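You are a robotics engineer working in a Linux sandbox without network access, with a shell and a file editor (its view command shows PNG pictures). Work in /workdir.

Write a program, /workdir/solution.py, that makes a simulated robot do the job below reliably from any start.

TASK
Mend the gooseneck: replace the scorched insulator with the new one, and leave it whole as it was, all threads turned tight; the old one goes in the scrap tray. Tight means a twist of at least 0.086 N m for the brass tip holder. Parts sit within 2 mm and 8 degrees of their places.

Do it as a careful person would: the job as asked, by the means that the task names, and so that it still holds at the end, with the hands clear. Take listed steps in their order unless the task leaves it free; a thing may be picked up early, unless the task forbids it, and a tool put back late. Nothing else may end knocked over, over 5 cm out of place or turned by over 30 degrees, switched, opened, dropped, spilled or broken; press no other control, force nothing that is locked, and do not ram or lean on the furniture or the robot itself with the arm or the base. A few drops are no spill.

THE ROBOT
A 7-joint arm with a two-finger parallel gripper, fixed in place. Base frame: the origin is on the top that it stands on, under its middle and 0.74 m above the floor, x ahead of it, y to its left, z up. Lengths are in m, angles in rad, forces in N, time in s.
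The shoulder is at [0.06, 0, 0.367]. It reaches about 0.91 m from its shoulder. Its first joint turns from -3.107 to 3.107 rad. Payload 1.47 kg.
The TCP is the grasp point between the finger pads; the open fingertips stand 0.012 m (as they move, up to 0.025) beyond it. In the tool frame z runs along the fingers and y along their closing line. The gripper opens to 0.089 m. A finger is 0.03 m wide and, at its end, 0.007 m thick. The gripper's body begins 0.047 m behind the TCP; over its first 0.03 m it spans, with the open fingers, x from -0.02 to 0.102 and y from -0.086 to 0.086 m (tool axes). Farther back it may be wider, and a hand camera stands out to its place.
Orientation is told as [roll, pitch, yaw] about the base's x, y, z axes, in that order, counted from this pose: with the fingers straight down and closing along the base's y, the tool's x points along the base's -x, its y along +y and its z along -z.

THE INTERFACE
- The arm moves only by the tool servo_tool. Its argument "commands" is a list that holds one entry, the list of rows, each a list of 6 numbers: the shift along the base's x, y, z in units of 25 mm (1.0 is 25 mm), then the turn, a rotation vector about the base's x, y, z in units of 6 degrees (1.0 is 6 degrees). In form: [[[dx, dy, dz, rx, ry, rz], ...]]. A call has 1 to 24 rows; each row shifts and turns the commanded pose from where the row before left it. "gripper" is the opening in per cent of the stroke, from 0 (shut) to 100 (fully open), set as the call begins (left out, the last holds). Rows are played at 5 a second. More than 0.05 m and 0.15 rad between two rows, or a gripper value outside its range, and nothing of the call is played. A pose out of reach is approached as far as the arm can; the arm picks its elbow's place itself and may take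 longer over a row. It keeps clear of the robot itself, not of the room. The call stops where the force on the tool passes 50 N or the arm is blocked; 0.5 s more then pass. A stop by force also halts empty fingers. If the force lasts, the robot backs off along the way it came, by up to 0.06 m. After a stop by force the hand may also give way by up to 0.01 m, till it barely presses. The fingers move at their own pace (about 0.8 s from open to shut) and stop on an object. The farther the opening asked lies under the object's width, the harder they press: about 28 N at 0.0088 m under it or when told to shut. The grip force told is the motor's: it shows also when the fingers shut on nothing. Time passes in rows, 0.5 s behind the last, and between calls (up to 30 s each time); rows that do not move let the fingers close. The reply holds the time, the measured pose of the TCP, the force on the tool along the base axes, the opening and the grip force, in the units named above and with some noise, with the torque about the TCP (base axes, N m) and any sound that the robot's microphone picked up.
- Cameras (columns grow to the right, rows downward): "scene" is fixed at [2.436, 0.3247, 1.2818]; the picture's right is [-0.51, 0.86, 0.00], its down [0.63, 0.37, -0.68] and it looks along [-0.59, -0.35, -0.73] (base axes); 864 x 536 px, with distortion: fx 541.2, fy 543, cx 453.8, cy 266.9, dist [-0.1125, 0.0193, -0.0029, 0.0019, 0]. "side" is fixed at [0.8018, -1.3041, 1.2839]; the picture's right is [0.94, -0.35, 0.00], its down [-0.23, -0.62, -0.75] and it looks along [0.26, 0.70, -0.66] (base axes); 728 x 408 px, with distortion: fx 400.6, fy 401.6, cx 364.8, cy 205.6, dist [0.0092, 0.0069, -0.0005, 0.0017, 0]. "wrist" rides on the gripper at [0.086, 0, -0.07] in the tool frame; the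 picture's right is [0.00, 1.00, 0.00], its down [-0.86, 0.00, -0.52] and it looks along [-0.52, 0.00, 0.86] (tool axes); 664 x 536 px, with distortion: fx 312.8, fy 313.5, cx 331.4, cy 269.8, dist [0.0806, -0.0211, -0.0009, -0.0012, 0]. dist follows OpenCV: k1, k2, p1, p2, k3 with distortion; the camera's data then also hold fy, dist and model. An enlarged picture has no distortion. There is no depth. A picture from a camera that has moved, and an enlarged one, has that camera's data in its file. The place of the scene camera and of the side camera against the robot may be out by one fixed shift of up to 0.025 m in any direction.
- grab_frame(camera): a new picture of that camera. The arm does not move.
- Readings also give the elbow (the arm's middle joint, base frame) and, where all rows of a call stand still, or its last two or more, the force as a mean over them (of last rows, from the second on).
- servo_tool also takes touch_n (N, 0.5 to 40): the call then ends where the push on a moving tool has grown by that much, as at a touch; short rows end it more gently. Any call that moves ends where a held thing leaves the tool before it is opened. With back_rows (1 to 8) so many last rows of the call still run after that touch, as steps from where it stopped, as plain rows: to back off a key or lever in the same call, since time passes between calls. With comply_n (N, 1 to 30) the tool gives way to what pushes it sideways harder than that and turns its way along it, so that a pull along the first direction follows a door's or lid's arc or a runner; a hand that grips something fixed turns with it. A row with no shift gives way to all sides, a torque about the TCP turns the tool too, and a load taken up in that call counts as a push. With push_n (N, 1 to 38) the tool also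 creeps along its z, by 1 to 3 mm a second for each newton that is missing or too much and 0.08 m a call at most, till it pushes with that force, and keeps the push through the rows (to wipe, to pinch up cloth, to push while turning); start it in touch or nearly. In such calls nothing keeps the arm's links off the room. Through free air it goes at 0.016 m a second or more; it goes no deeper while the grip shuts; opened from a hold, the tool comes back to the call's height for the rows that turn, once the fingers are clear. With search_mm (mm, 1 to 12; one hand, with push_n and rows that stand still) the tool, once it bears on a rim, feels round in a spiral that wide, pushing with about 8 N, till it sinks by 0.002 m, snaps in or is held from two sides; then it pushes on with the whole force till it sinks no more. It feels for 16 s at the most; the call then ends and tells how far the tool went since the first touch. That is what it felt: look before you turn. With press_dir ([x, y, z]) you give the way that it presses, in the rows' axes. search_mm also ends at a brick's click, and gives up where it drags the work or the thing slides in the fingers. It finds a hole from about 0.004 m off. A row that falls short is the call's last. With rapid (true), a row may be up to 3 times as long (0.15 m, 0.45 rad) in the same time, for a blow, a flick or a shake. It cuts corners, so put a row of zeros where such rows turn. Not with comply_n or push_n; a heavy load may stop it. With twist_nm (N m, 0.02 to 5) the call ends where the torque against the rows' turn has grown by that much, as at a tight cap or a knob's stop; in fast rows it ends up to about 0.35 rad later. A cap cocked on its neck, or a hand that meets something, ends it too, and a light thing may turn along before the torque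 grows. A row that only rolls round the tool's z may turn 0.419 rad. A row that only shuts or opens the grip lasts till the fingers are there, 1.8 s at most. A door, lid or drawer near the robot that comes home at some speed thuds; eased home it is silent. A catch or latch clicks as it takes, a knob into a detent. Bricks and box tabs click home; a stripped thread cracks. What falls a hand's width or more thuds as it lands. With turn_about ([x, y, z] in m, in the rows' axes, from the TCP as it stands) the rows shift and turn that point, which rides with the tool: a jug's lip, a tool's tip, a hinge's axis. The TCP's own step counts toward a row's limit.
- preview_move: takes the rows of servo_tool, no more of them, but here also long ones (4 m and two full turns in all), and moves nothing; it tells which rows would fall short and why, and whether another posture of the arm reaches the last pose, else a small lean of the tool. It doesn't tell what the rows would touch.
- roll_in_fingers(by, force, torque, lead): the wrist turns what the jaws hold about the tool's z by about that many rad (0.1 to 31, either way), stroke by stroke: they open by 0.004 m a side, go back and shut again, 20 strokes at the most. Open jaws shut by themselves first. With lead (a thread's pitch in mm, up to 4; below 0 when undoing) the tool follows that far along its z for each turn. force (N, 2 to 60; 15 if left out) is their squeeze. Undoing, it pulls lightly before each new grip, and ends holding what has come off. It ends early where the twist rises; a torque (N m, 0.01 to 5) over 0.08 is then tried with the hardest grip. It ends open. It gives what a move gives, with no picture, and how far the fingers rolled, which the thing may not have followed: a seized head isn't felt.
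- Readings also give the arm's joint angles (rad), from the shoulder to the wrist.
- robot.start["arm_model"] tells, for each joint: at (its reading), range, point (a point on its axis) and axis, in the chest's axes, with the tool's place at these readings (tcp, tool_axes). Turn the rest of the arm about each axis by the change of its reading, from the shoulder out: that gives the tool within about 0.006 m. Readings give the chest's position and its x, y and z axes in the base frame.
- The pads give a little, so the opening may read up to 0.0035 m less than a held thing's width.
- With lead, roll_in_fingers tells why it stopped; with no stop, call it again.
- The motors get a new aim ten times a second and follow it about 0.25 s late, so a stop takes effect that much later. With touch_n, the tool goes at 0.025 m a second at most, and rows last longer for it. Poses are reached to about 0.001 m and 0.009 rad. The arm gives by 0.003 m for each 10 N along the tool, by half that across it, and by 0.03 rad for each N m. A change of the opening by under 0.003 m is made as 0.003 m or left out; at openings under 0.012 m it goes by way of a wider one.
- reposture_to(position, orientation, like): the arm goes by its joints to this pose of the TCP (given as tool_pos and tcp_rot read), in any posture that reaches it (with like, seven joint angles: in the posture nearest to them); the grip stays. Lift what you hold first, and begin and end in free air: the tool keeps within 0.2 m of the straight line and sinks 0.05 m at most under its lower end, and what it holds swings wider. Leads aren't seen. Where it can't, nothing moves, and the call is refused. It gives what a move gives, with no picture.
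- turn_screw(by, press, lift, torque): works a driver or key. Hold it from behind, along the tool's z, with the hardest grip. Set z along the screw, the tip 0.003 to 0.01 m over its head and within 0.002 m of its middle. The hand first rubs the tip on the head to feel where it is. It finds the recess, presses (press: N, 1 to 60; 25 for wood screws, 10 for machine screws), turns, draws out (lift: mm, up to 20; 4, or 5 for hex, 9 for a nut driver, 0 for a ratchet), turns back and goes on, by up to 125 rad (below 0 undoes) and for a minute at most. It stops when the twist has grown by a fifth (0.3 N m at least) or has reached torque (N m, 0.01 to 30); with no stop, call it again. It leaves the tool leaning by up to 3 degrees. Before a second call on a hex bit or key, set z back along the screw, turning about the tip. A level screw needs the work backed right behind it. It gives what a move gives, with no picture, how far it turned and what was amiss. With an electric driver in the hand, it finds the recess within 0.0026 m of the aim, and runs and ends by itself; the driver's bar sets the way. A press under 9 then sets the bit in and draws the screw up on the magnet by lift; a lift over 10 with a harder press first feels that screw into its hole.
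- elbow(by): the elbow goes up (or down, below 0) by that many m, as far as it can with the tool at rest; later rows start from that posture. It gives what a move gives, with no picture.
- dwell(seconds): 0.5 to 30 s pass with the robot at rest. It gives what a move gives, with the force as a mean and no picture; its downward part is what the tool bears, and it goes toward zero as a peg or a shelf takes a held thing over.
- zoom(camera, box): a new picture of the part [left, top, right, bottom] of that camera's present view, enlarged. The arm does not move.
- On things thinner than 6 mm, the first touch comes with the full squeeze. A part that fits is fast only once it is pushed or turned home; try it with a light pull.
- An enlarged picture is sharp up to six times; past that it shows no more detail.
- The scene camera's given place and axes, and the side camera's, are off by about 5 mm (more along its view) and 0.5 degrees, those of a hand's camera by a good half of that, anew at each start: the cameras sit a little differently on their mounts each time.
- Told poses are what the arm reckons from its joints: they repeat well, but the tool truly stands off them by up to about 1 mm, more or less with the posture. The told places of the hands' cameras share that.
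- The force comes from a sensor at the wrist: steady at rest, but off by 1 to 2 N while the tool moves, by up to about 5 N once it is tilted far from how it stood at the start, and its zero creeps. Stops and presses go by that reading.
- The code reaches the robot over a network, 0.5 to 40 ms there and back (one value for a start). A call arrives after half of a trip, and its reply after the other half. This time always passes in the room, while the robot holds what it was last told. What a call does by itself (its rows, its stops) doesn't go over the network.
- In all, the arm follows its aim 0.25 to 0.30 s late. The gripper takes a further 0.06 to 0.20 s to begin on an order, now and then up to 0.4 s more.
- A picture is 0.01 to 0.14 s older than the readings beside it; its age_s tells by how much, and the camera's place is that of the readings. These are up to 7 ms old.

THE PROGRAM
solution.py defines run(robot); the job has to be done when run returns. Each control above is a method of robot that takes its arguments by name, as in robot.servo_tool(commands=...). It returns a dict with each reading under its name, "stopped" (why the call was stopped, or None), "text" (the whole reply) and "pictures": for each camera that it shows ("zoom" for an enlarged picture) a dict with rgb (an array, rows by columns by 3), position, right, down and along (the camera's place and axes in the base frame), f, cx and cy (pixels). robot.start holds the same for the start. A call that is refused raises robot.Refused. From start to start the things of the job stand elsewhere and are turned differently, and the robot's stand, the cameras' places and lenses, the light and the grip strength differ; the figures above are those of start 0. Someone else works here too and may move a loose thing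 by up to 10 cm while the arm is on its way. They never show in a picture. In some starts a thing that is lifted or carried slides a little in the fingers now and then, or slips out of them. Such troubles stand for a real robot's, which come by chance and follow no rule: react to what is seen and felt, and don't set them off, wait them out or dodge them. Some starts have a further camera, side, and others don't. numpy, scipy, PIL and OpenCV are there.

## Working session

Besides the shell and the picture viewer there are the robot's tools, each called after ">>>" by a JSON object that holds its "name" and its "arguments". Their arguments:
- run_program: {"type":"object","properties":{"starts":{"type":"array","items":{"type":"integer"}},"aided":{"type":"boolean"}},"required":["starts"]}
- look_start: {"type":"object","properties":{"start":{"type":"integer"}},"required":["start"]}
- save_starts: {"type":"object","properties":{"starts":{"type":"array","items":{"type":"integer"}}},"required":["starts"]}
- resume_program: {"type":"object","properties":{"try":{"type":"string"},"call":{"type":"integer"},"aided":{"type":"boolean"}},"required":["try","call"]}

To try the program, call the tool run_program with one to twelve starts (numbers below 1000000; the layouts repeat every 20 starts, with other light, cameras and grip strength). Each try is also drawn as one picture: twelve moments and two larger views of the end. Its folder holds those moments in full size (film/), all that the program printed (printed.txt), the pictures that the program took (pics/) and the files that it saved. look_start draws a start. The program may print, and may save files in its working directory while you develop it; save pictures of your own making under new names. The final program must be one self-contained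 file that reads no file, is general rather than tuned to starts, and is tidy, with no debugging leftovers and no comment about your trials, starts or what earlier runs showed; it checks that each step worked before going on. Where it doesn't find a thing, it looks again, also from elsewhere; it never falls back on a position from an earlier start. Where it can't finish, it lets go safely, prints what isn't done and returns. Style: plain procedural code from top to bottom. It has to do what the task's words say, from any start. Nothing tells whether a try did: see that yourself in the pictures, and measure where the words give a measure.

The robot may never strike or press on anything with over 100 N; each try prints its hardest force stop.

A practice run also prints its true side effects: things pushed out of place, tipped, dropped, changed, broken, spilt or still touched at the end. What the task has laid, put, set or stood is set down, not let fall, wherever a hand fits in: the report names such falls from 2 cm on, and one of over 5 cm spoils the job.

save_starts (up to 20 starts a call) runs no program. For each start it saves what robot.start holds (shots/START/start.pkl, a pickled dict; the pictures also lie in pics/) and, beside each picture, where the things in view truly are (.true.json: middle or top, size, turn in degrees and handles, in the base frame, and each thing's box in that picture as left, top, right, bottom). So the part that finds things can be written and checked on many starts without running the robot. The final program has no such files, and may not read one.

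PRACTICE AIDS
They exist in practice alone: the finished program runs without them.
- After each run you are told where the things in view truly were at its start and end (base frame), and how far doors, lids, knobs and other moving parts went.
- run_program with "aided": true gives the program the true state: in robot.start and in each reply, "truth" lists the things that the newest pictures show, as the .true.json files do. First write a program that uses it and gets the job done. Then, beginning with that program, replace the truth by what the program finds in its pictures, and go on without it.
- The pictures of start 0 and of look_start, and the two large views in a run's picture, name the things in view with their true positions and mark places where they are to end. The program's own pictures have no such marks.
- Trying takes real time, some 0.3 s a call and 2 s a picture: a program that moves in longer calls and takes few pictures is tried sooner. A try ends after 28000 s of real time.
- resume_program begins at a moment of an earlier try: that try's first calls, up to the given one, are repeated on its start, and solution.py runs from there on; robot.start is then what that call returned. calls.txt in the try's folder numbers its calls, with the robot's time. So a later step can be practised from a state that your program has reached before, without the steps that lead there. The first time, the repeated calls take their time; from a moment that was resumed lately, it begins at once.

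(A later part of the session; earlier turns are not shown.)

View /workdir/pics/all_wrist.png

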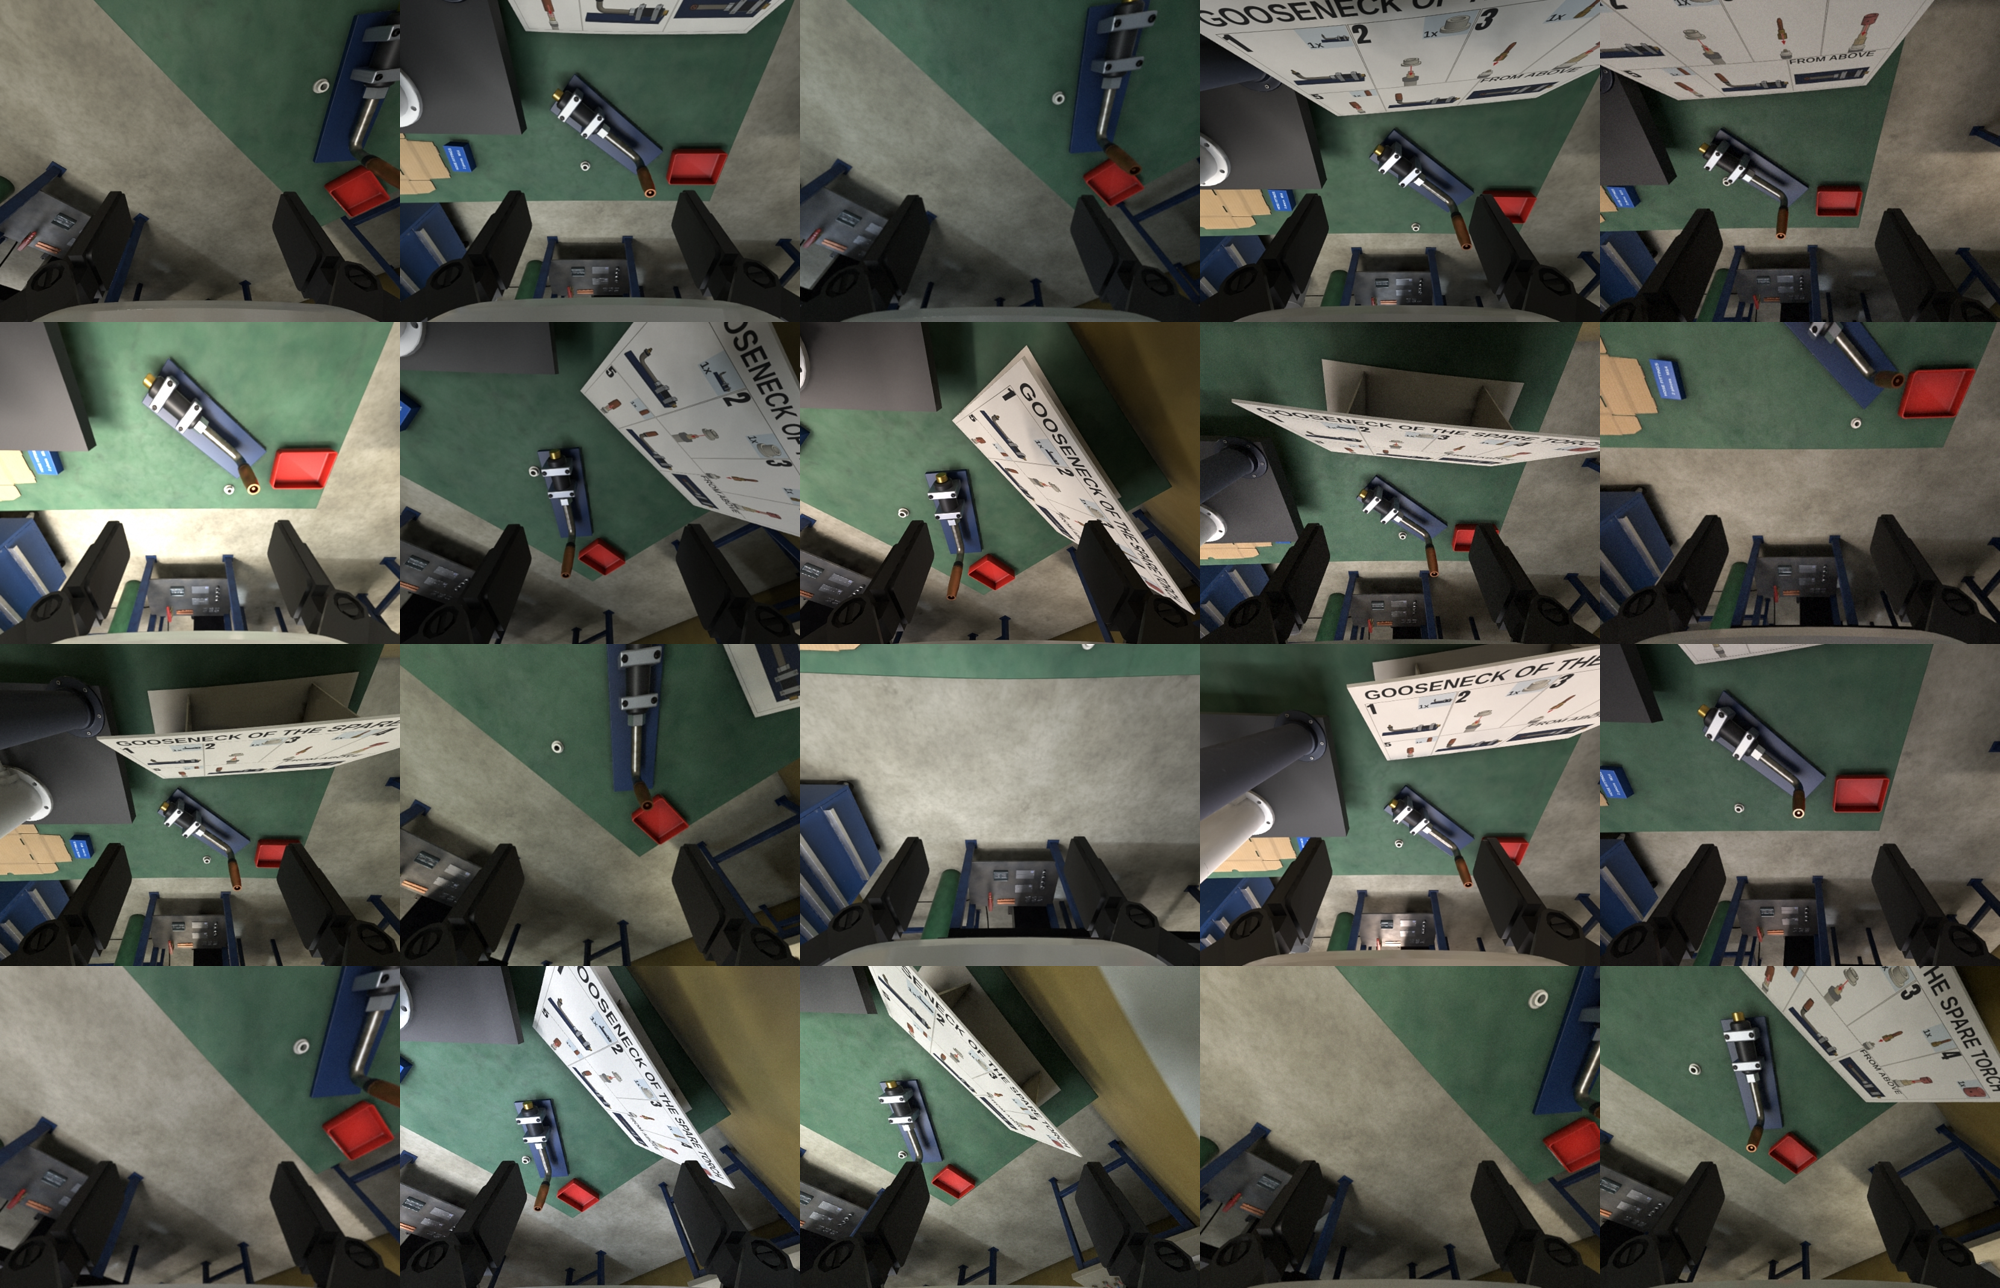

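View /workdir/pics/all_scene.png

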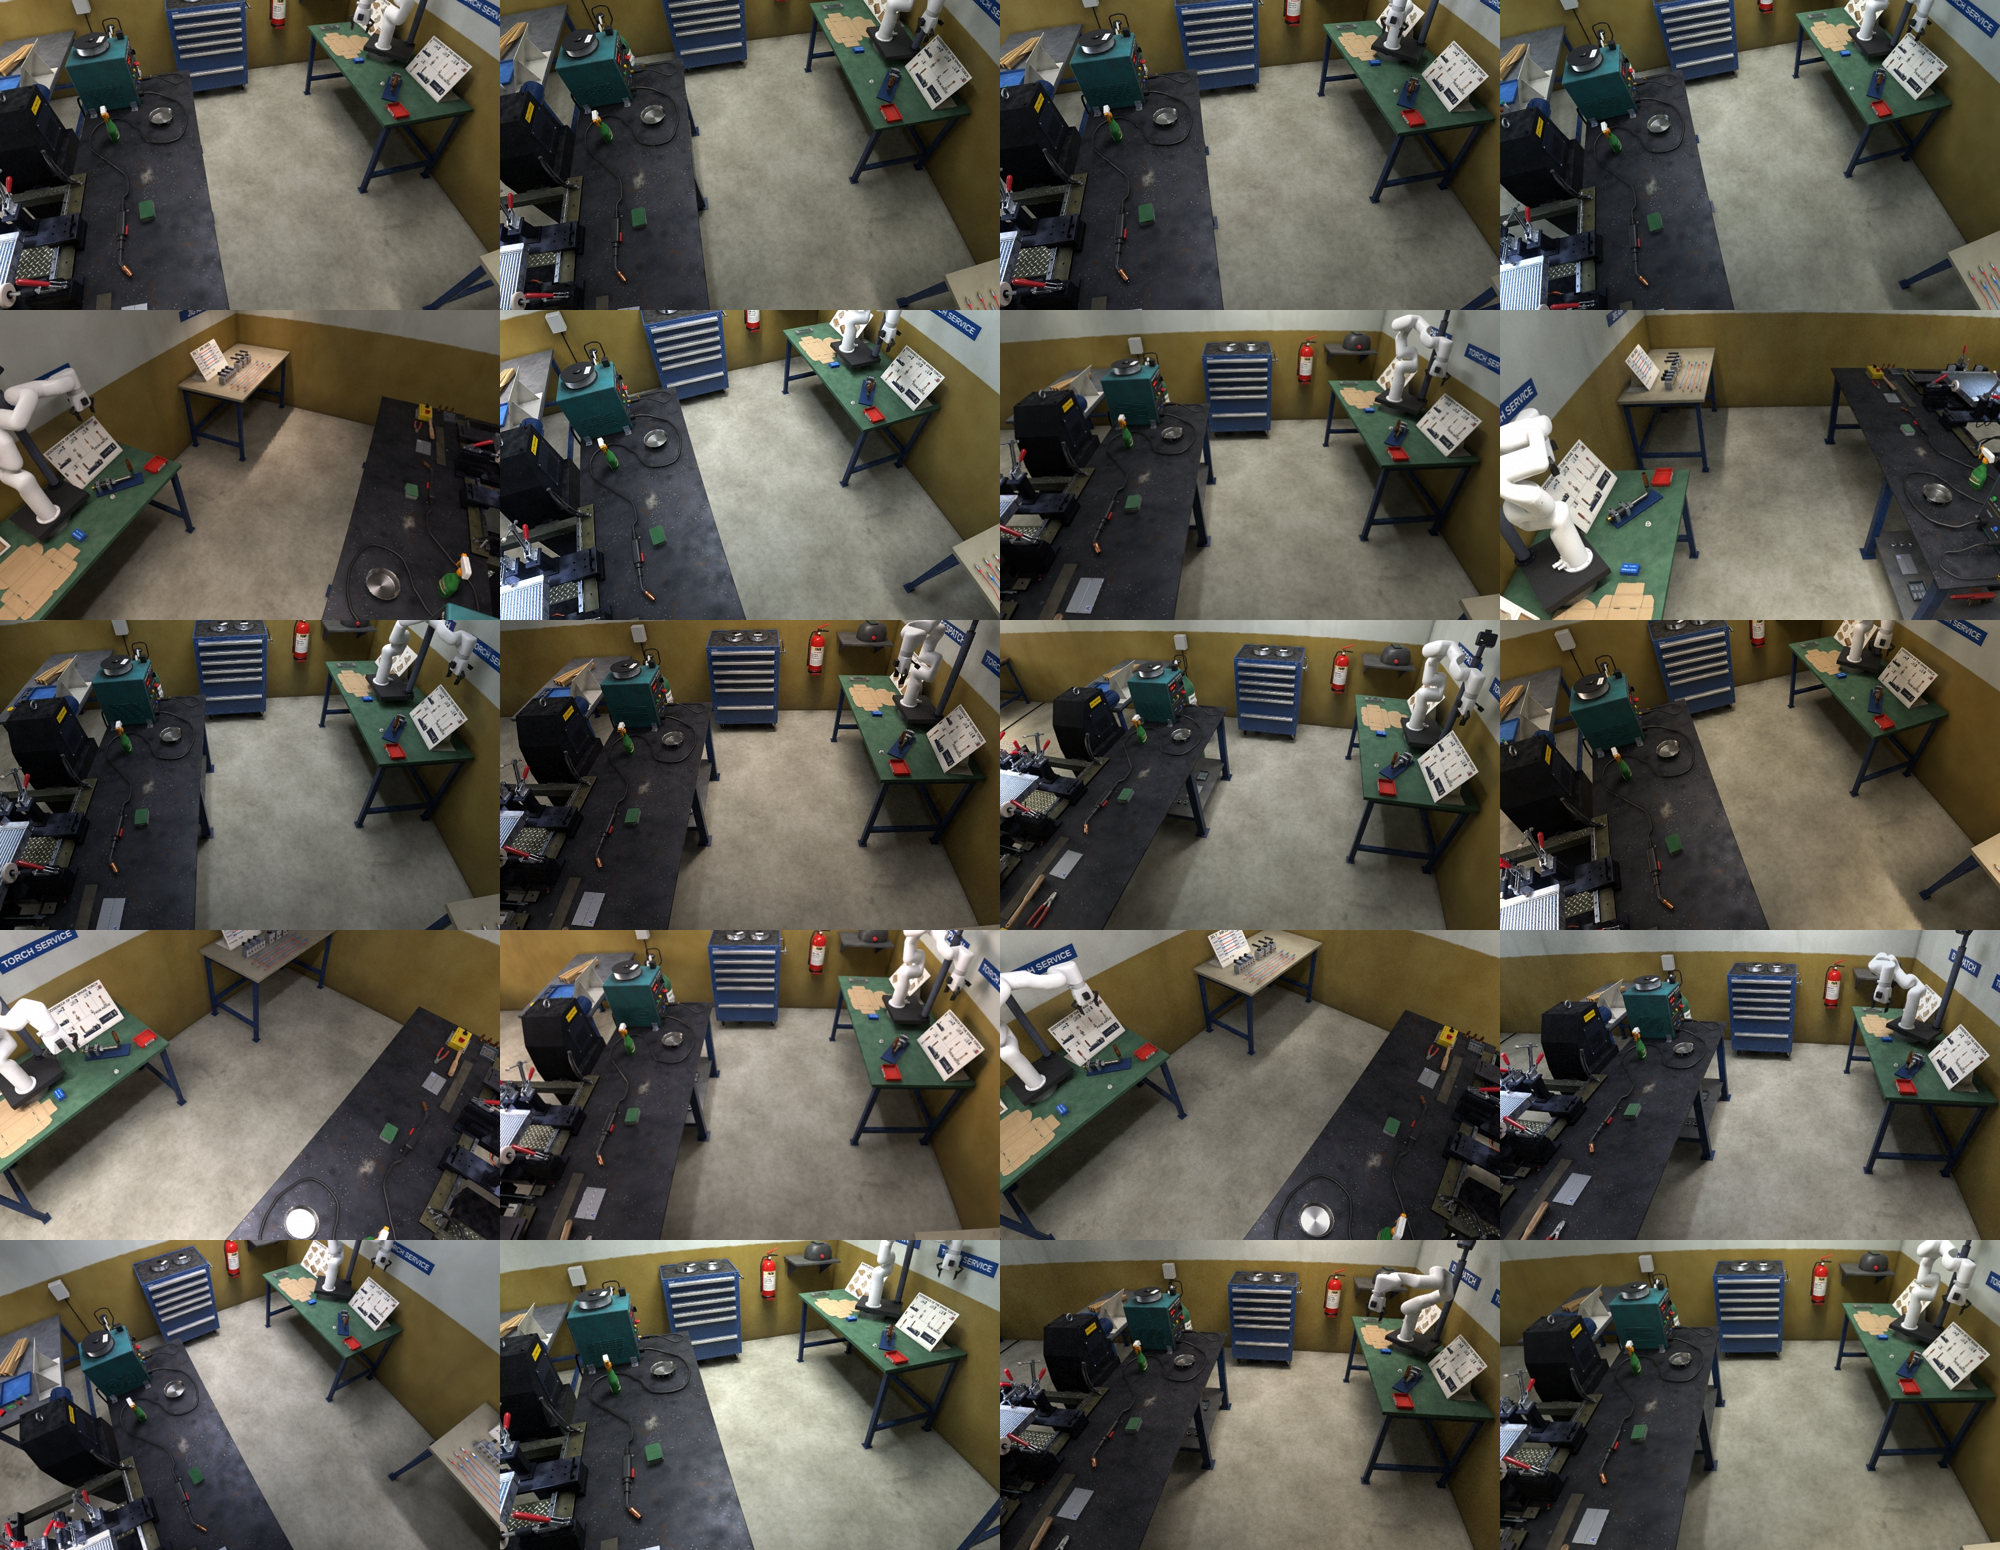

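```bash
mkdir -p /workdir/dev; cd /workdir; cat > dev/base.py <<'EOF'
import numpy as np, cv2, json, pickle
from scipy.spatial.transform import Rotation as Rot
R0 = np.diag([-1.0, 1.0, -1.0])
class S: pass
st = S()
def rot_of(r): return Rot.from_euler('xyz', r['tcp_rot']).as_matrix() @ R0
def down(yaw): return Rot.from_euler('z', yaw).as_matrix() @ R0
def brief(r):
    return {k:v for k,v in r.items() if k in ('t','tool_pos','tcp_rot','ft_force','ft_torque','finger_gap','gripper_force','stopped')}
def init(robot):
    st.robot=robot; st.r=robot.start; st.p=np.array(robot.start['tool_pos']); st.R=rot_of(robot.start)
def go(p=None,R=None,step=0.04,turn=0.14,**kw):
    p=st.p if p is None else np.array(p,float); R=st.R if R is None else R
    d=p-st.p; w=Rot.from_matrix(R@st.R.T).as_rotvec()
    n=max(1,int(np.ceil(max(np.linalg.norm(d)/step,np.linalg.norm(w)/turn))))
    row=list(d/n/0.025)+list(w/n/np.radians(6))
    while n>0:
        k=min(n,24); n-=k
        r=st.robot.servo_tool(commands=[[row]*k],**kw); st.r=r
        if r['stopped']:
            print('STOP',r['text']); st.p=np.array(r['tool_pos']); st.R=rot_of(r); return r
    st.p=p; st.R=R
    return r
def save(name,pic):
    cv2.imwrite(name+'.png',pic['rgb'][:,:,::-1])
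    json.dump({k:(v.tolist() if hasattr(v,'tolist') else v) for k,v in pic.items() if k!='rgb'},open(name+'.json','w'))
EOF
cat dev/base.py > solution.py; cat >> solution.py <<'EOF'
def run(robot):
    init(robot)
    print(robot.start.get('truth'))
    r=go([0.15,0.44,0.36]); print(r['text']); print(r.keys(), r['pictures'].keys())
    r=go(R=down(-np.pi/2)); print(r['text'])
    r=go(R=down(-np.pi+0.01)); print(r['text'])
    r=robot.grab_frame(camera='wrist'); print(r['text'])
    r=robot.zoom(camera='wrist',box=[100,50,564,420]); print(r['text'], {k:(v if k!='rgb' else v.shape) for k,v in r['pictures']['zoom'].items()})
    R=Rot.from_euler('y',0.4).as_matrix()@down(-np.pi+0.01)
    r=go([0.08,0.44,0.27],R=R); print(r['text'])
    r=robot.zoom(camera='wrist',box=[0,0,332,268])
    r=robot.zoom(camera='wrist',box=[332,0,664,268])
    r=robot.zoom(camera='wrist',box=[166,100,498,368])
    r=robot.grab_frame(camera='wrist')
    r=go([0.15,0.44,0.36],R=down(-np.pi+0.01))
    r=go(R=down(-np.pi/2))
    r=go([0.23,0.50,0.22]); print(r['text'])
    r=robot.grab_frame(camera='wrist')
    r=robot.zoom(camera='wrist',box=[232,230,432,430])
    r=go([0.23,0.42,0.22])
    r=robot.grab_frame(camera='wrist')
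    r=robot.zoom(camera='wrist',box=[232,230,432,430])
    r=go([0.273,0.331,0.22])
    r=go([0.273,0.331,0.06],R=down(-np.pi*0.75))
    r=robot.grab_frame(camera='wrist')
    r=robot.zoom(camera='wrist',box=[272,230,392,350])
    print(r.get('truth'))
    r=go([0.273,0.331,0.25])
EOF
```

```text
(no output)
```

>>> {"name": "run_program", "arguments": {"starts": [1], "aided": true}}

```text
start 1: the program ran to its end; ended at 22 s after 23 calls; force stops 0; side effects: none; picture: runs/002_start1/film.png
truly, at the start (base frame, m): new insulator middle [0.273, 0.331, 0.007], turned -73.0 degrees; brass tip holder middle [0.23, 0.47, 0.142], turned -130.0 degrees; copper gas shroud middle [0.23, 0.47, 0.138], turned -130.0 degrees; scorched insulator middle [0.23, 0.47, 0.107], turned -130.0 degrees; scrap tray top [0.27, 0.63, 0.004], turned 90.0 degrees; leaflet middle [-0.126, 0.442, 0.133], turned 89.0 degrees; torch gooseneck middle [0.166, 0.393, 0.061], turned -130.0 degrees
truly, at the end (base frame, m): new insulator middle [0.273, 0.331, 0.007], turned -73.0 degrees; brass tip holder middle [0.23, 0.47, 0.142], turned -130.0 degrees; copper gas shroud middle [0.23, 0.47, 0.138], turned -130.0 degrees; scorched insulator middle [0.23, 0.47, 0.107], turned -130.0 degrees; scrap tray top [0.27, 0.63, 0.004], turned 90.0 degrees; torch gooseneck middle [0.166, 0.393, 0.061], turned -130.0 degrees; scrap tray middle [0.27, 0.63, 0.015], turned 90.0 degrees; fittings pack middle [0.24, 0.01, 0.013], turned 176.0 degrees; leaflet middle [-0.126, 0.442, 0.133], turned 89.0 degrees
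truly, parts that move: brown mailer right inner wall turns from 90 (shut) to 0 (open) degrees: 0 at the start, 0 to 0 on the way, 0 at the end; brown mailer right wall top turns from 90 (shut) to 0 (open) degrees: 0 at the start, 0 to 0 on the way, 0 at the end
 has an f, cx and cy of its own {'position': array([0.2357, 0.4402, 0.4297]), 'right': array([ 0.0117, -0.9999, -0.0013]), 'down': array([-0.8561, -0.0106,  0.5168]), 'along': array([-0.5167, -0.005 , -0.8562]), 'f': 464.0, 'cx': 330.3, 'cy': 315.9, 'age_s': 0.028, 'rgb': (536, 664, 3)}
t: 9.9
tool_pos: [0.0798, 0.4405, 0.2697]
tcp_rot: [-0.005, -0.398, -3.13]
ft_force: [-0.1, -0.2, 0.1]
ft_torque: [0.02, -0.03, -0.02]
finger_gap: 0.0888
gripper_force: 0.0
joint angles: [1.059, 0.038, 0.293, 2.19, 0.438, 1.049, 1.094]
elbow: [0.077, 0.0612, 0.6579]
joints allow a turn about the tool's z of: [1.92, -4.014]
chest position: [-0.0, -0.0001, 0.3668]
chest axes: [[1.0, 0.0, 0.0], [0.0, 1.0, 0.0], [0.0, 0.0, 1.0]]
t: 16.1
tool_pos: [0.2299, 0.5002, 0.2199]
tcp_rot: [0.0, -0.002, -1.574]
ft_force: [0.2, -0.1, -0.2]
ft_torque: [0.01, 0.02, 0.0]
finger_gap: 0.0888
gripper_force: 0.0
joint angles: [1.023, 0.326, 0.237, 1.955, -0.099, 0.874, -0.255]
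elbow: [0.1239, 0.1279, 0.6279]
joints allow a turn about the tool's z of: [3.491, -3.316]
chest position: [-0.0, -0.0001, 0.3668]
chest axes: [[1.0, 0.0, 0.0], [0.0, 1.0, 0.0], [0.0, 0.0, 1.0]]
[{'name': 'new insulator', 'centre': [0.273, 0.331, 0.007], 'size': [0.027, 0.026, 0.014], 'yaw': -73.0, 'tilt': 0, 'foot_top_z': [0.0, 0.014]}, {'name': 'copper gas shroud', 'centre': [0.23, 0.47, 0.138], 'size': [0.027, 0.027, 0.068], 'yaw': -130.0, 'tilt': 0, 'foot_top_z': [0.104, 0.172]}, {'name': 'scrap tray', 'top': [0.27, 0.63, 0.004], 'size': [0.12, 0.09], 'yaw': 90.0}, {'name': 'torch gooseneck', 'centre': [0.166, 0.393, 0.061], 'size': [0.3, 0.1, 0.122], 'yaw': -130.0, 'tilt': 0, 'foot_top_z': [0.0, 0.123]}, {'name': 'scrap tray', 'centre': [0.27, 0.63, 0.015], 'size': [0.13, 0.1, 0.03], 'yaw': 90.0, 'tilt': 0, 'foot_top_z': [0.0, 0.03]}, {'name': 'fittings pack', 'centre': [0.24, 0.01, 0.013], 'size': [0.075, 0.045, 0.026], 'yaw': 176.0, 'tilt': 0, 'foot_top_z': [0.0, 0.026]}, {'name': 'leaflet', 'centre': [-0.126, 0.442, 0.133], 'size': [0.42, 0.193, 0.265], 'yaw': 89.0, 'tilt': 0, 'foot_top_z': [0.0, 0.265]}, {'name': 'brown mailer right inner wall', 'centre': [0.258, -0.076, 0.002], 'handles': [[0.258, -0.058, 0.002]], 'moves': 'turns', 'axis': [1.0, 0.0, 0.0], 'pivot': [0.258, -0.102, 0.002], 'now': 0.0, 'shut_open': [90.0, 0.0]}, {'name': 'brown mailer right wall top', 'centre': [0.258, -0.105, 0.002], 'moves': 'turns', 'axis': [1.0, 0.0, 0.0], 'pivot': [0.258, -0.109, 0.002], 'now': 0.0, 'shut_open': [90.0, 0.0]}]
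```

```bash
cd /workdir; ls runs/ runs/002_start1 runs/002_start1/*/ ; cat runs/002_start1/calls.txt; head -c 5000 runs/002_start1/printed.txt
```

```text
runs/:
002_start1

runs/002_start1:
calls.txt
film
film.png
pics
printed.txt
solution.py

runs/002_start1/film/:
00_0s.png
01_0s.png
02_8s.png
03_8s.png
04_8s.png
05_14s.png
06_14s.png
07_20s.png
08_20s.png
09_20s.png
10_22s.png
11_22s.png

runs/002_start1/pics/:
000_scene.json
000_scene.png
000_side.json
000_side.png
000_wrist.json
000_wrist.png
005_wrist.json
005_wrist.png
006_zoom.json
006_zoom.png
008_zoom.json
008_zoom.png
009_zoom.json
009_zoom.png
010_zoom.json
010_zoom.png
011_wrist.json
011_wrist.png
016_wrist.json
016_wrist.png
017_zoom.json
017_zoom.png
019_wrist.json
019_wrist.png
020_zoom.json
020_zoom.png
024_wrist.json
024_wrist.png
025_zoom.json
025_zoom.png
1 2.0 s servo_tool
2 4.9 s servo_tool
3 7.9 s servo_tool
4 7.9 s grab_frame
5 8.0 s zoom
6 9.9 s servo_tool
7 9.9 s zoom
8 10.0 s zoom
9 10.0 s zoom
10 10.1 s grab_frame
11 11.4 s servo_tool
12 14.3 s servo_tool
13 16.1 s servo_tool
14 16.1 s grab_frame
15 16.1 s zoom
16 17.3 s servo_tool
17 17.3 s grab_frame
18 17.4 s zoom
19 18.5 s servo_tool
20 20.4 s servo_tool
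21 20.4 s grab_frame
22 20.5 s zoom
23 22.0 s servo_tool
[{'name': 'new insulator', 'centre': [0.273, 0.331, 0.007], 'size': [0.027, 0.026, 0.014], 'yaw': -73.0, 'tilt': 0, 'foot_top_z': [0.0, 0.014]}, {'name': 'brass tip holder', 'centre': [0.23, 0.47, 0.142], 'size': [0.017, 0.02, 0.056], 'yaw': -130.0, 'tilt': 0, 'foot_top_z': [0.114, 0.17]}, {'name': 'copper gas shroud', 'centre': [0.23, 0.47, 0.138], 'size': [0.027, 0.027, 0.068], 'yaw': -130.0, 'tilt': 0, 'foot_top_z': [0.104, 0.172]}, {'name': 'scorched insulator', 'centre': [0.23, 0.47, 0.107], 'size': [0.027, 0.026, 0.014], 'yaw': -130.0, 'tilt': 0, 'foot_top_z': [0.1, 0.114]}, {'name': 'scrap tray', 'top': [0.27, 0.63, 0.004], 'size': [0.12, 0.09], 'yaw': 90.0}, {'name': 'leaflet', 'centre': [-0.126, 0.442, 0.133], 'size': [0.42, 0.193, 0.265], 'yaw': 89.0, 'tilt': 0, 'foot_top_z': [0.0, 0.265]}, {'name': 'torch gooseneck', 'centre': [0.166, 0.393, 0.061], 'size': [0.3, 0.1, 0.122], 'yaw': -130.0, 'tilt': 0, 'foot_top_z': [0.0, 0.123]}]
t: 2.0
tool_pos: [0.1492, 0.4396, 0.3602]
tcp_rot: [0.0, -0.002, 0.002]
ft_force: [0.0, -0.1, -0.1]
ft_torque: [0.02, 0.0, 0.0]
finger_gap: 0.0888
gripper_force: 0.1
joint angles: [1.253, -0.091, 0.113, 2.046, 0.01, 1.185, -1.78]
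elbow: [0.062, 0.026, 0.6642]
joints allow a turn about the tool's z of: [4.887, -1.222]
chest position: [-0.0, -0.0001, 0.3668]
chest axes: [[1.0, 0.0, 0.0], [0.0, 1.0, 0.0], [0.0, 0.0, 1.0]]
dict_keys(['stopped', 'text', 't', 'tool_pos', 'tcp_rot', 'ft_force', 'ft_torque', 'finger_gap', 'gripper_force', 'joint angles', 'elbow', "joints allow a turn about the tool's z of", 'chest position', 'chest axes', 'truth', 'pictures']) dict_keys([])
t: 4.9
tool_pos: [0.1498, 0.4399, 0.3598]
tcp_rot: [-0.002, 0.0, -1.571]
ft_force: [0.1, 0.1, 0.0]
ft_torque: [-0.01, 0.01, 0.0]
finger_gap: 0.0888
gripper_force: 0.0
joint angles: [1.155, -0.091, 0.206, 2.046, 0.021, 1.185, -0.216]
elbow: [0.06, 0.0271, 0.663]
joints allow a turn about the tool's z of: [3.316, -2.793]
chest position: [-0.0, -0.0001, 0.3668]
chest axes: [[1.0, 0.0, 0.0], [0.0, 1.0, 0.0], [0.0, 0.0, 1.0]]
t: 7.9
tool_pos: [0.1499, 0.4399, 0.3601]
tcp_rot: [-0.003, 0.0, -3.131]
ft_force: [0.0, 0.0, -0.1]
ft_torque: [0.0, 0.0, 0.01]
finger_gap: 0.0888
gripper_force: 0.1
joint angles: [1.058, -0.096, 0.3, 2.047, 0.031, 1.182, 1.333]
elbow: [0.0569, 0.0269, 0.664]
joints allow a turn about the tool's z of: [1.745, -4.363]
chest position: [-0.0, -0.0001, 0.3668]
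chest axes: [[1.0, 0.0, 0.0], [0.0, 1.0, 0.0], [0.0, 0.0, 1.0]]
taken
1.48 times; it has an f, cx and cy of its own {'position': array([0.2357, 0.4402, 0.4297]), 'right': array([ 0.0117, -0.9999, -0.0013]), 'down': array([-0.8561, -0.0106,  0.5168]), 'along': array([-0.5167, -0.005 , -0.8562]), 'f': 464.0, 'cx': 330.3, 'cy': 315.9, 'age_s': 0.028, 'rgb': (536, 664, 3)}
t: 9.9
tool_pos: [0.0798, 0.4405, 0.2697]
tcp_rot: [-0.005, -0.398, -3.13]
ft_force: [-0.1, -0.2, 0.1]
ft_torque: [0.02, -0.03, -0.02]
finger_gap: 0.0888
gripper_force: 0.0
joint angles: [1.059, 0.038, 0.293, 2.19, 0.438, 1.049, 1.094]
elbow: [0.077, 0.0612, 0.6579]
joints allow a turn about the tool's z of: [1.92, -4.014]
chest position: [-0.0, -0.0001, 0.3668]
chest axes: [[1.0, 0.0, 0.0], [0.0, 1.0, 0.0], [0.0, 0.0, 1.0]]
t: 16.1
tool_pos: [0.2299, 0.5002, 0.2199]
tcp_rot: [0.0, -0.002, -1.574]
ft_force: [0.2, -0.1, -0.2]
ft_torque: [0.01, 0.02, 0.0]
finger_gap: 0.0888
gripper_force: 0.0
joint angles: [1.023, 0.326, 0.237, 1.955, -0.099, 0.874, -0.255]
elbow: [0.1239, 0.1279, 0.6279]
joints allow a turn about the tool's z of: [3.491, -3.316]
chest position: [-0.0, -0.0001, 0.3668]
chest axes: [[1.0, 0.0, 0.0], [0.0, 1.0, 0.0], [0.0, 0.0, 1.0]]
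[{'name': 'new insulator', 'centre': [0.273, 0.331, 0.007], 'size': [0.027, 0.026, 0.014], 'yaw': -73.0, 'tilt': 0, 'foot_top_z': [0.0, 0.014]}, {'name': 'copper gas shroud', 'centre': [0.23, 0.47, 0.138], 'size': [0.027, 0.027, 0.068], 'yaw': -130.0, 'tilt': 0, 'foot_top_z': [0.104, 0.172]}, {'name': 'scrap tray', 'top': [0.27, 0.63, 0.004], 'size': [0.12, 0.09], 'yaw': 90.0}, {'name': 'torch gooseneck', 'centre': [0.166, 0.393, 0.061], 'size': [0.3, 0.1, 0.122], 'yaw': -130.0, 'tilt': 0, 'foot_top_z': [0.0, 0.123]}, {'name': 'scrap tray', 'centre': [0.27, 0.63, 0.015], 'size': [0.13, 0.1, 0.03], 'yaw': 90.0, 'tilt': 0, 'foot_top_z': [0.0, 0.03]}, {'name': 'fittings pack', 'centre': [0.24, 0.01, 0.013], 'size': [0.075, 0.045, 0.026], 'yaw': 176.0, 'tilt': 0, 'foot_top_z': [0.0, 0.026]}, {'name': 'leaflet', 'centre': [-0.126, 0.442, 0.133], 'size': [0.42, 0.193, 0.265], 'yaw': 89.0, 'tilt': 0, 'foot_top_z': [0.0, 0.265]}, {'name': 'brown mailer right inner wall', 'centre': [0.258, -0.076, 0.002], 'handles': [[0.258, -0.058, 0.002]], 'moves': 'turns', 'axis': [1.0, 0.0, 0.0], 'pivot': [0.258, -0.102, 0.002], 'now': 0.0, 'shut_open': [90.0, 0.0]}, {'name': 'brown mailer right wall top', 'centre': [0.258, -0.105, 0.002], 'moves': 'turns', 'axis': [1.0, 0.0, 0.0], 'pivot': [0.258, -0.109, 0.002], 'now': 0.0, 'shut_open': [90.0, 0.0]}]
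```

View /workdir/runs/002_start1/film.png

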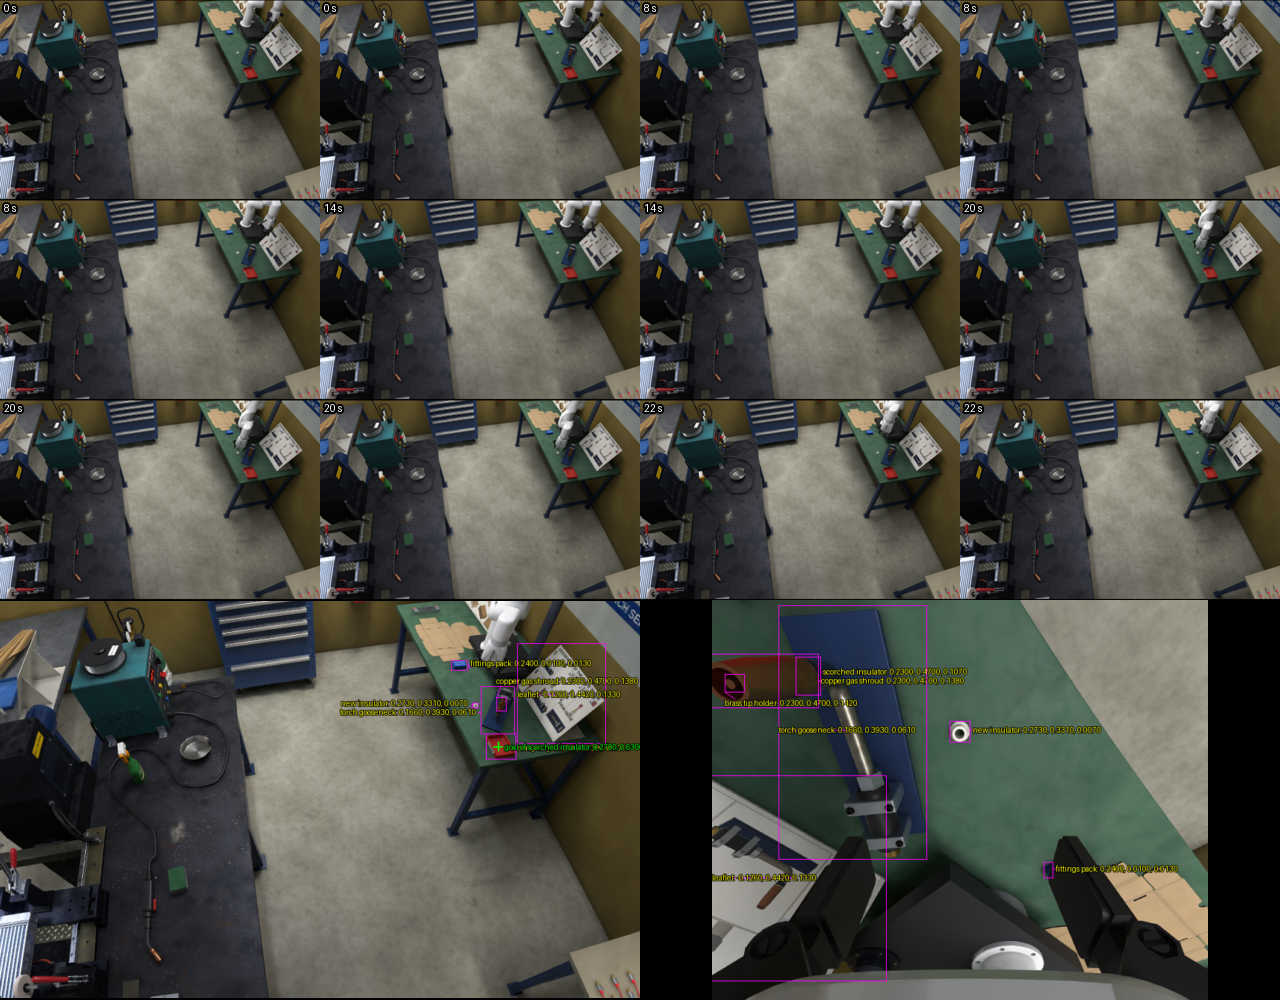

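```bash
cd /workdir; cat > dev/mont.py <<'EOF'
import sys
from PIL import Image, ImageDraw
out=sys.argv[1]; cols=int(sys.argv[2]); w=int(sys.argv[3]); fs=sys.argv[4:]
ims=[Image.open(f).convert('RGB') for f in fs]
h=int(w*536/664)
W=Image.new('RGB',(cols*w,h*((len(ims)+cols-1)//cols)))
for i,(m,f) in enumerate(zip(ims,fs)):
    s=min(w/m.width,h/m.height); m=m.resize((int(m.width*s),int(m.height*s)),Image.LANCZOS)
    ImageDraw.Draw(m).text((3,3),'/'.join(f.split('/')[-3:]),fill=(255,255,0))
    W.paste(m,((i%cols)*w,(i//cols)*h))
W.save(out)
EOF
P=runs/002_start1/pics; python3 dev/mont.py pics/m.png 2 800 $P/006_zoom.png $P/008_zoom.png $P/009_zoom.png $P/010_zoom.png;  python3 dev/mont.py pics/m2.png 3 600 $P/016_wrist.png $P/019_wrist.png $P/024_wrist.png $P/017_zoom.png $P/020_zoom.png $P/025_zoom.png
```

```text
(no output)
```

View /workdir/pics/m.png

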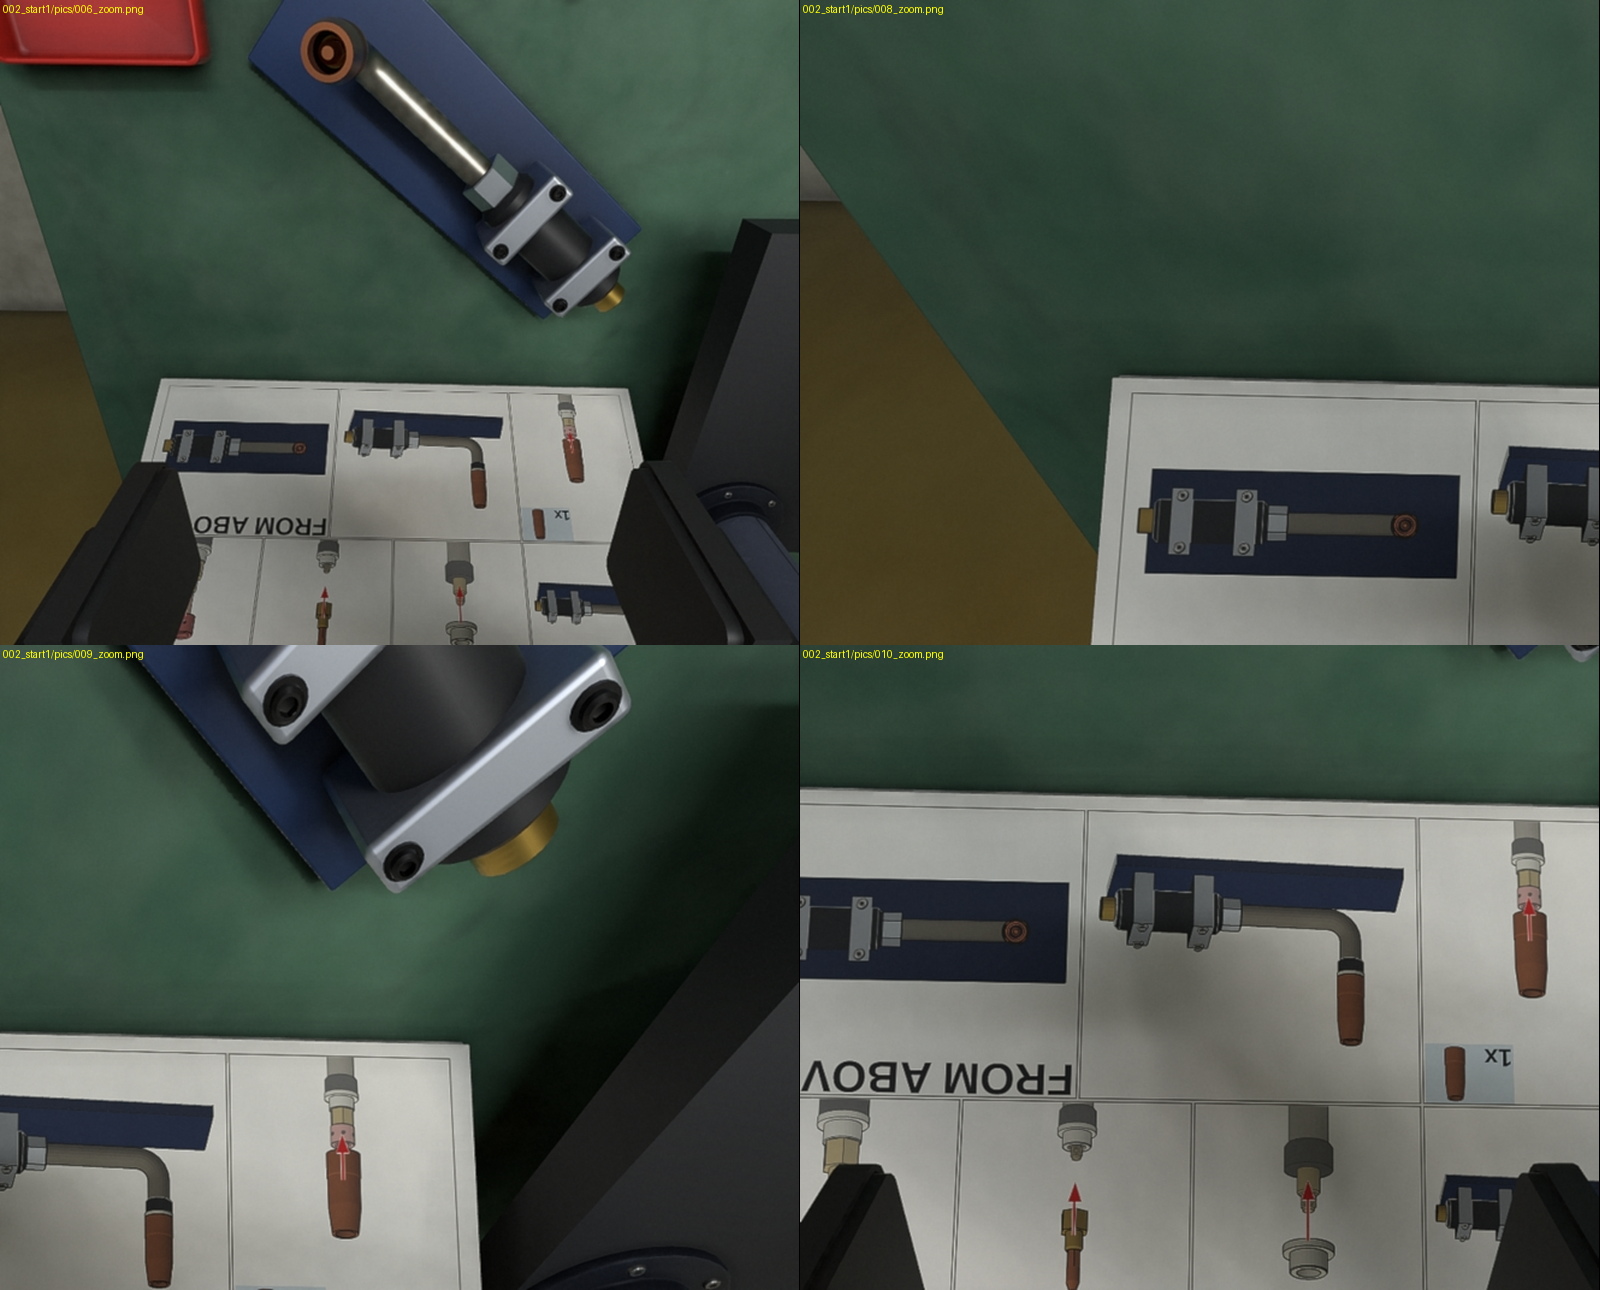

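View /workdir/pics/m2.png

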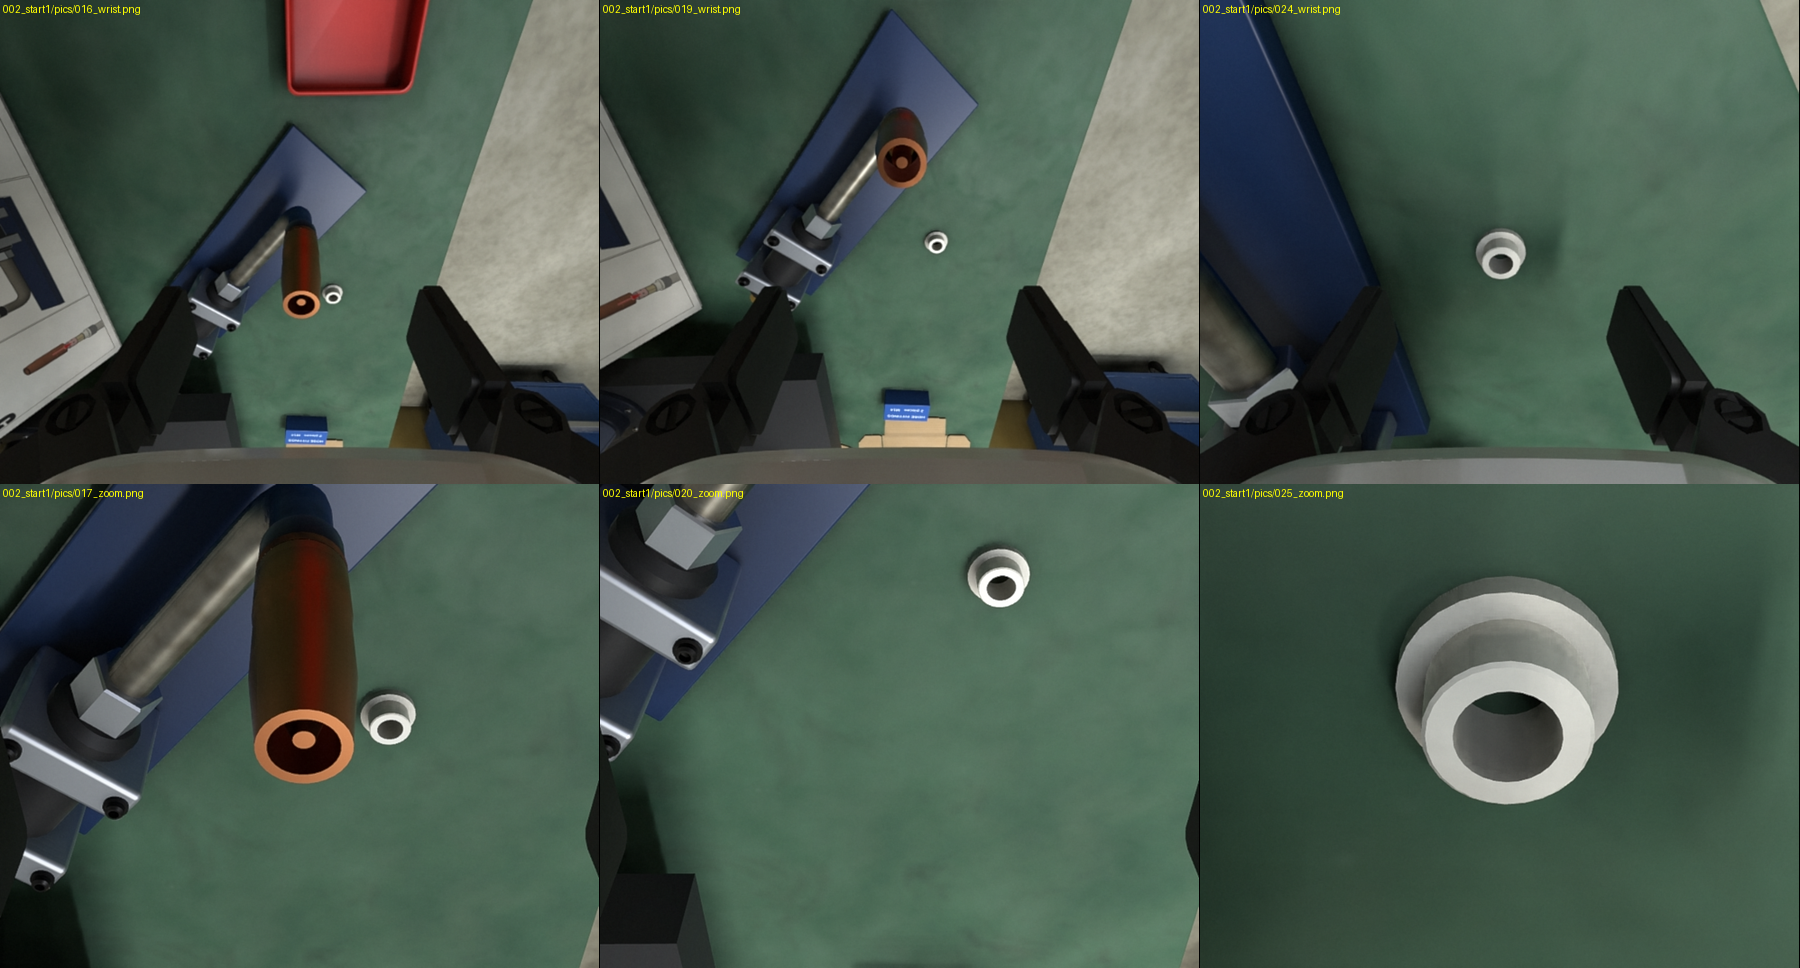

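```bash
cd /workdir; cat dev/base.py > solution.py; cat >> solution.py <<'EOF'
def look(robot,P,half):
    pic=robot.grab_frame(camera='wrist')['pictures']['wrist']
    for Q in P:
        d=np.array(Q)-pic['position']; z=d@pic['along']
        u=pic['cx']+pic['f']*(d@pic['right'])/z; v=pic['cy']+pic['f']*(d@pic['down'])/z
        h=half*pic['f']/z
        box=[int(max(0,u-h*1.24)),int(max(0,v-h)),int(min(664,u+h*1.24)),int(min(536,v+h))]
        print(box)
        try: robot.zoom(camera='wrist',box=box)
        except robot.Refused as e: print(e)
def run(robot):
    init(robot)
    R=Rot.from_euler('y',0.75).as_matrix()@down(0)
    r=go([0.08,0.44,0.34],R=R); print(r['text'])
    look(robot,[[-0.14,0.30,0.17],[-0.14,0.40,0.17],[-0.14,0.49,0.17],[-0.14,0.59,0.17],[-0.07,0.30,0.05],[-0.07,0.44,0.05]],0.065)
    r=go([0.15,0.44,0.36],R=down(0))
    r=go([0.15,0.47,0.16],R=down(0))
    look(robot,[[0.23,0.47,0.11],[0.23,0.47,0.135]],0.03)
    r=go([0.15,0.47,0.30],R=down(0))
EOF
```

```text
(no output)
```

>>> {"name": "run_program", "arguments": {"starts": [1], "aided": true}}

```text
start 1: the program ran to its end; ended at 9 s after 14 calls; force stops 0; side effects: none; picture: runs/003_start1/film.png
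truly, at the start (base frame, m): new insulator middle [0.273, 0.331, 0.007], turned -73.0 degrees; brass tip holder middle [0.23, 0.47, 0.142], turned -130.0 degrees; copper gas shroud middle [0.23, 0.47, 0.138], turned -130.0 degrees; scorched insulator middle [0.23, 0.47, 0.107], turned -130.0 degrees; scrap tray top [0.27, 0.63, 0.004], turned 90.0 degrees; leaflet middle [-0.126, 0.442, 0.133], turned 89.0 degrees; torch gooseneck middle [0.166, 0.393, 0.061], turned -130.0 degrees
truly, at the end (base frame, m): new insulator middle [0.273, 0.331, 0.007], turned -73.0 degrees; brass tip holder middle [0.23, 0.47, 0.142], turned -130.0 degrees; copper gas shroud middle [0.23, 0.47, 0.138], turned -130.0 degrees; scorched insulator middle [0.23, 0.47, 0.107], turned -130.0 degrees; scrap tray top [0.27, 0.63, 0.004], turned 90.0 degrees; torch gooseneck middle [0.166, 0.393, 0.061], turned -130.0 degrees; leaflet middle [-0.126, 0.442, 0.133], turned 89.0 degrees; scrap tray middle [0.27, 0.63, 0.015], turned 90.0 degrees
t: 2.6
tool_pos: [0.0793, 0.4393, 0.3395]
tcp_rot: [-0.002, 0.75, -0.002]
ft_force: [0.2, -0.2, 0.1]
ft_torque: [0.0, 0.0, -0.05]
finger_gap: 0.0888
gripper_force: 0.1
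joint angles: [1.253, 0.073, -0.073, 2.023, 0.696, 1.431, -2.201]
elbow: [0.0873, 0.0691, 0.655]
joints allow a turn about the tool's z of: [5.236, -0.873]
chest position: [-0.0, -0.0001, 0.3668]
chest axes: [[1.0, 0.0, 0.0], [0.0, 1.0, 0.0], [0.0, 0.0, 1.0]]
[114, 64, 274, 193]
[213, 64, 373, 193]
[302, 64, 462, 193]
[402, 63, 562, 192]
[168, 184, 288, 281]
[272, 184, 393, 281]
[270, 353, 394, 453]
[262, 388, 402, 500]
```

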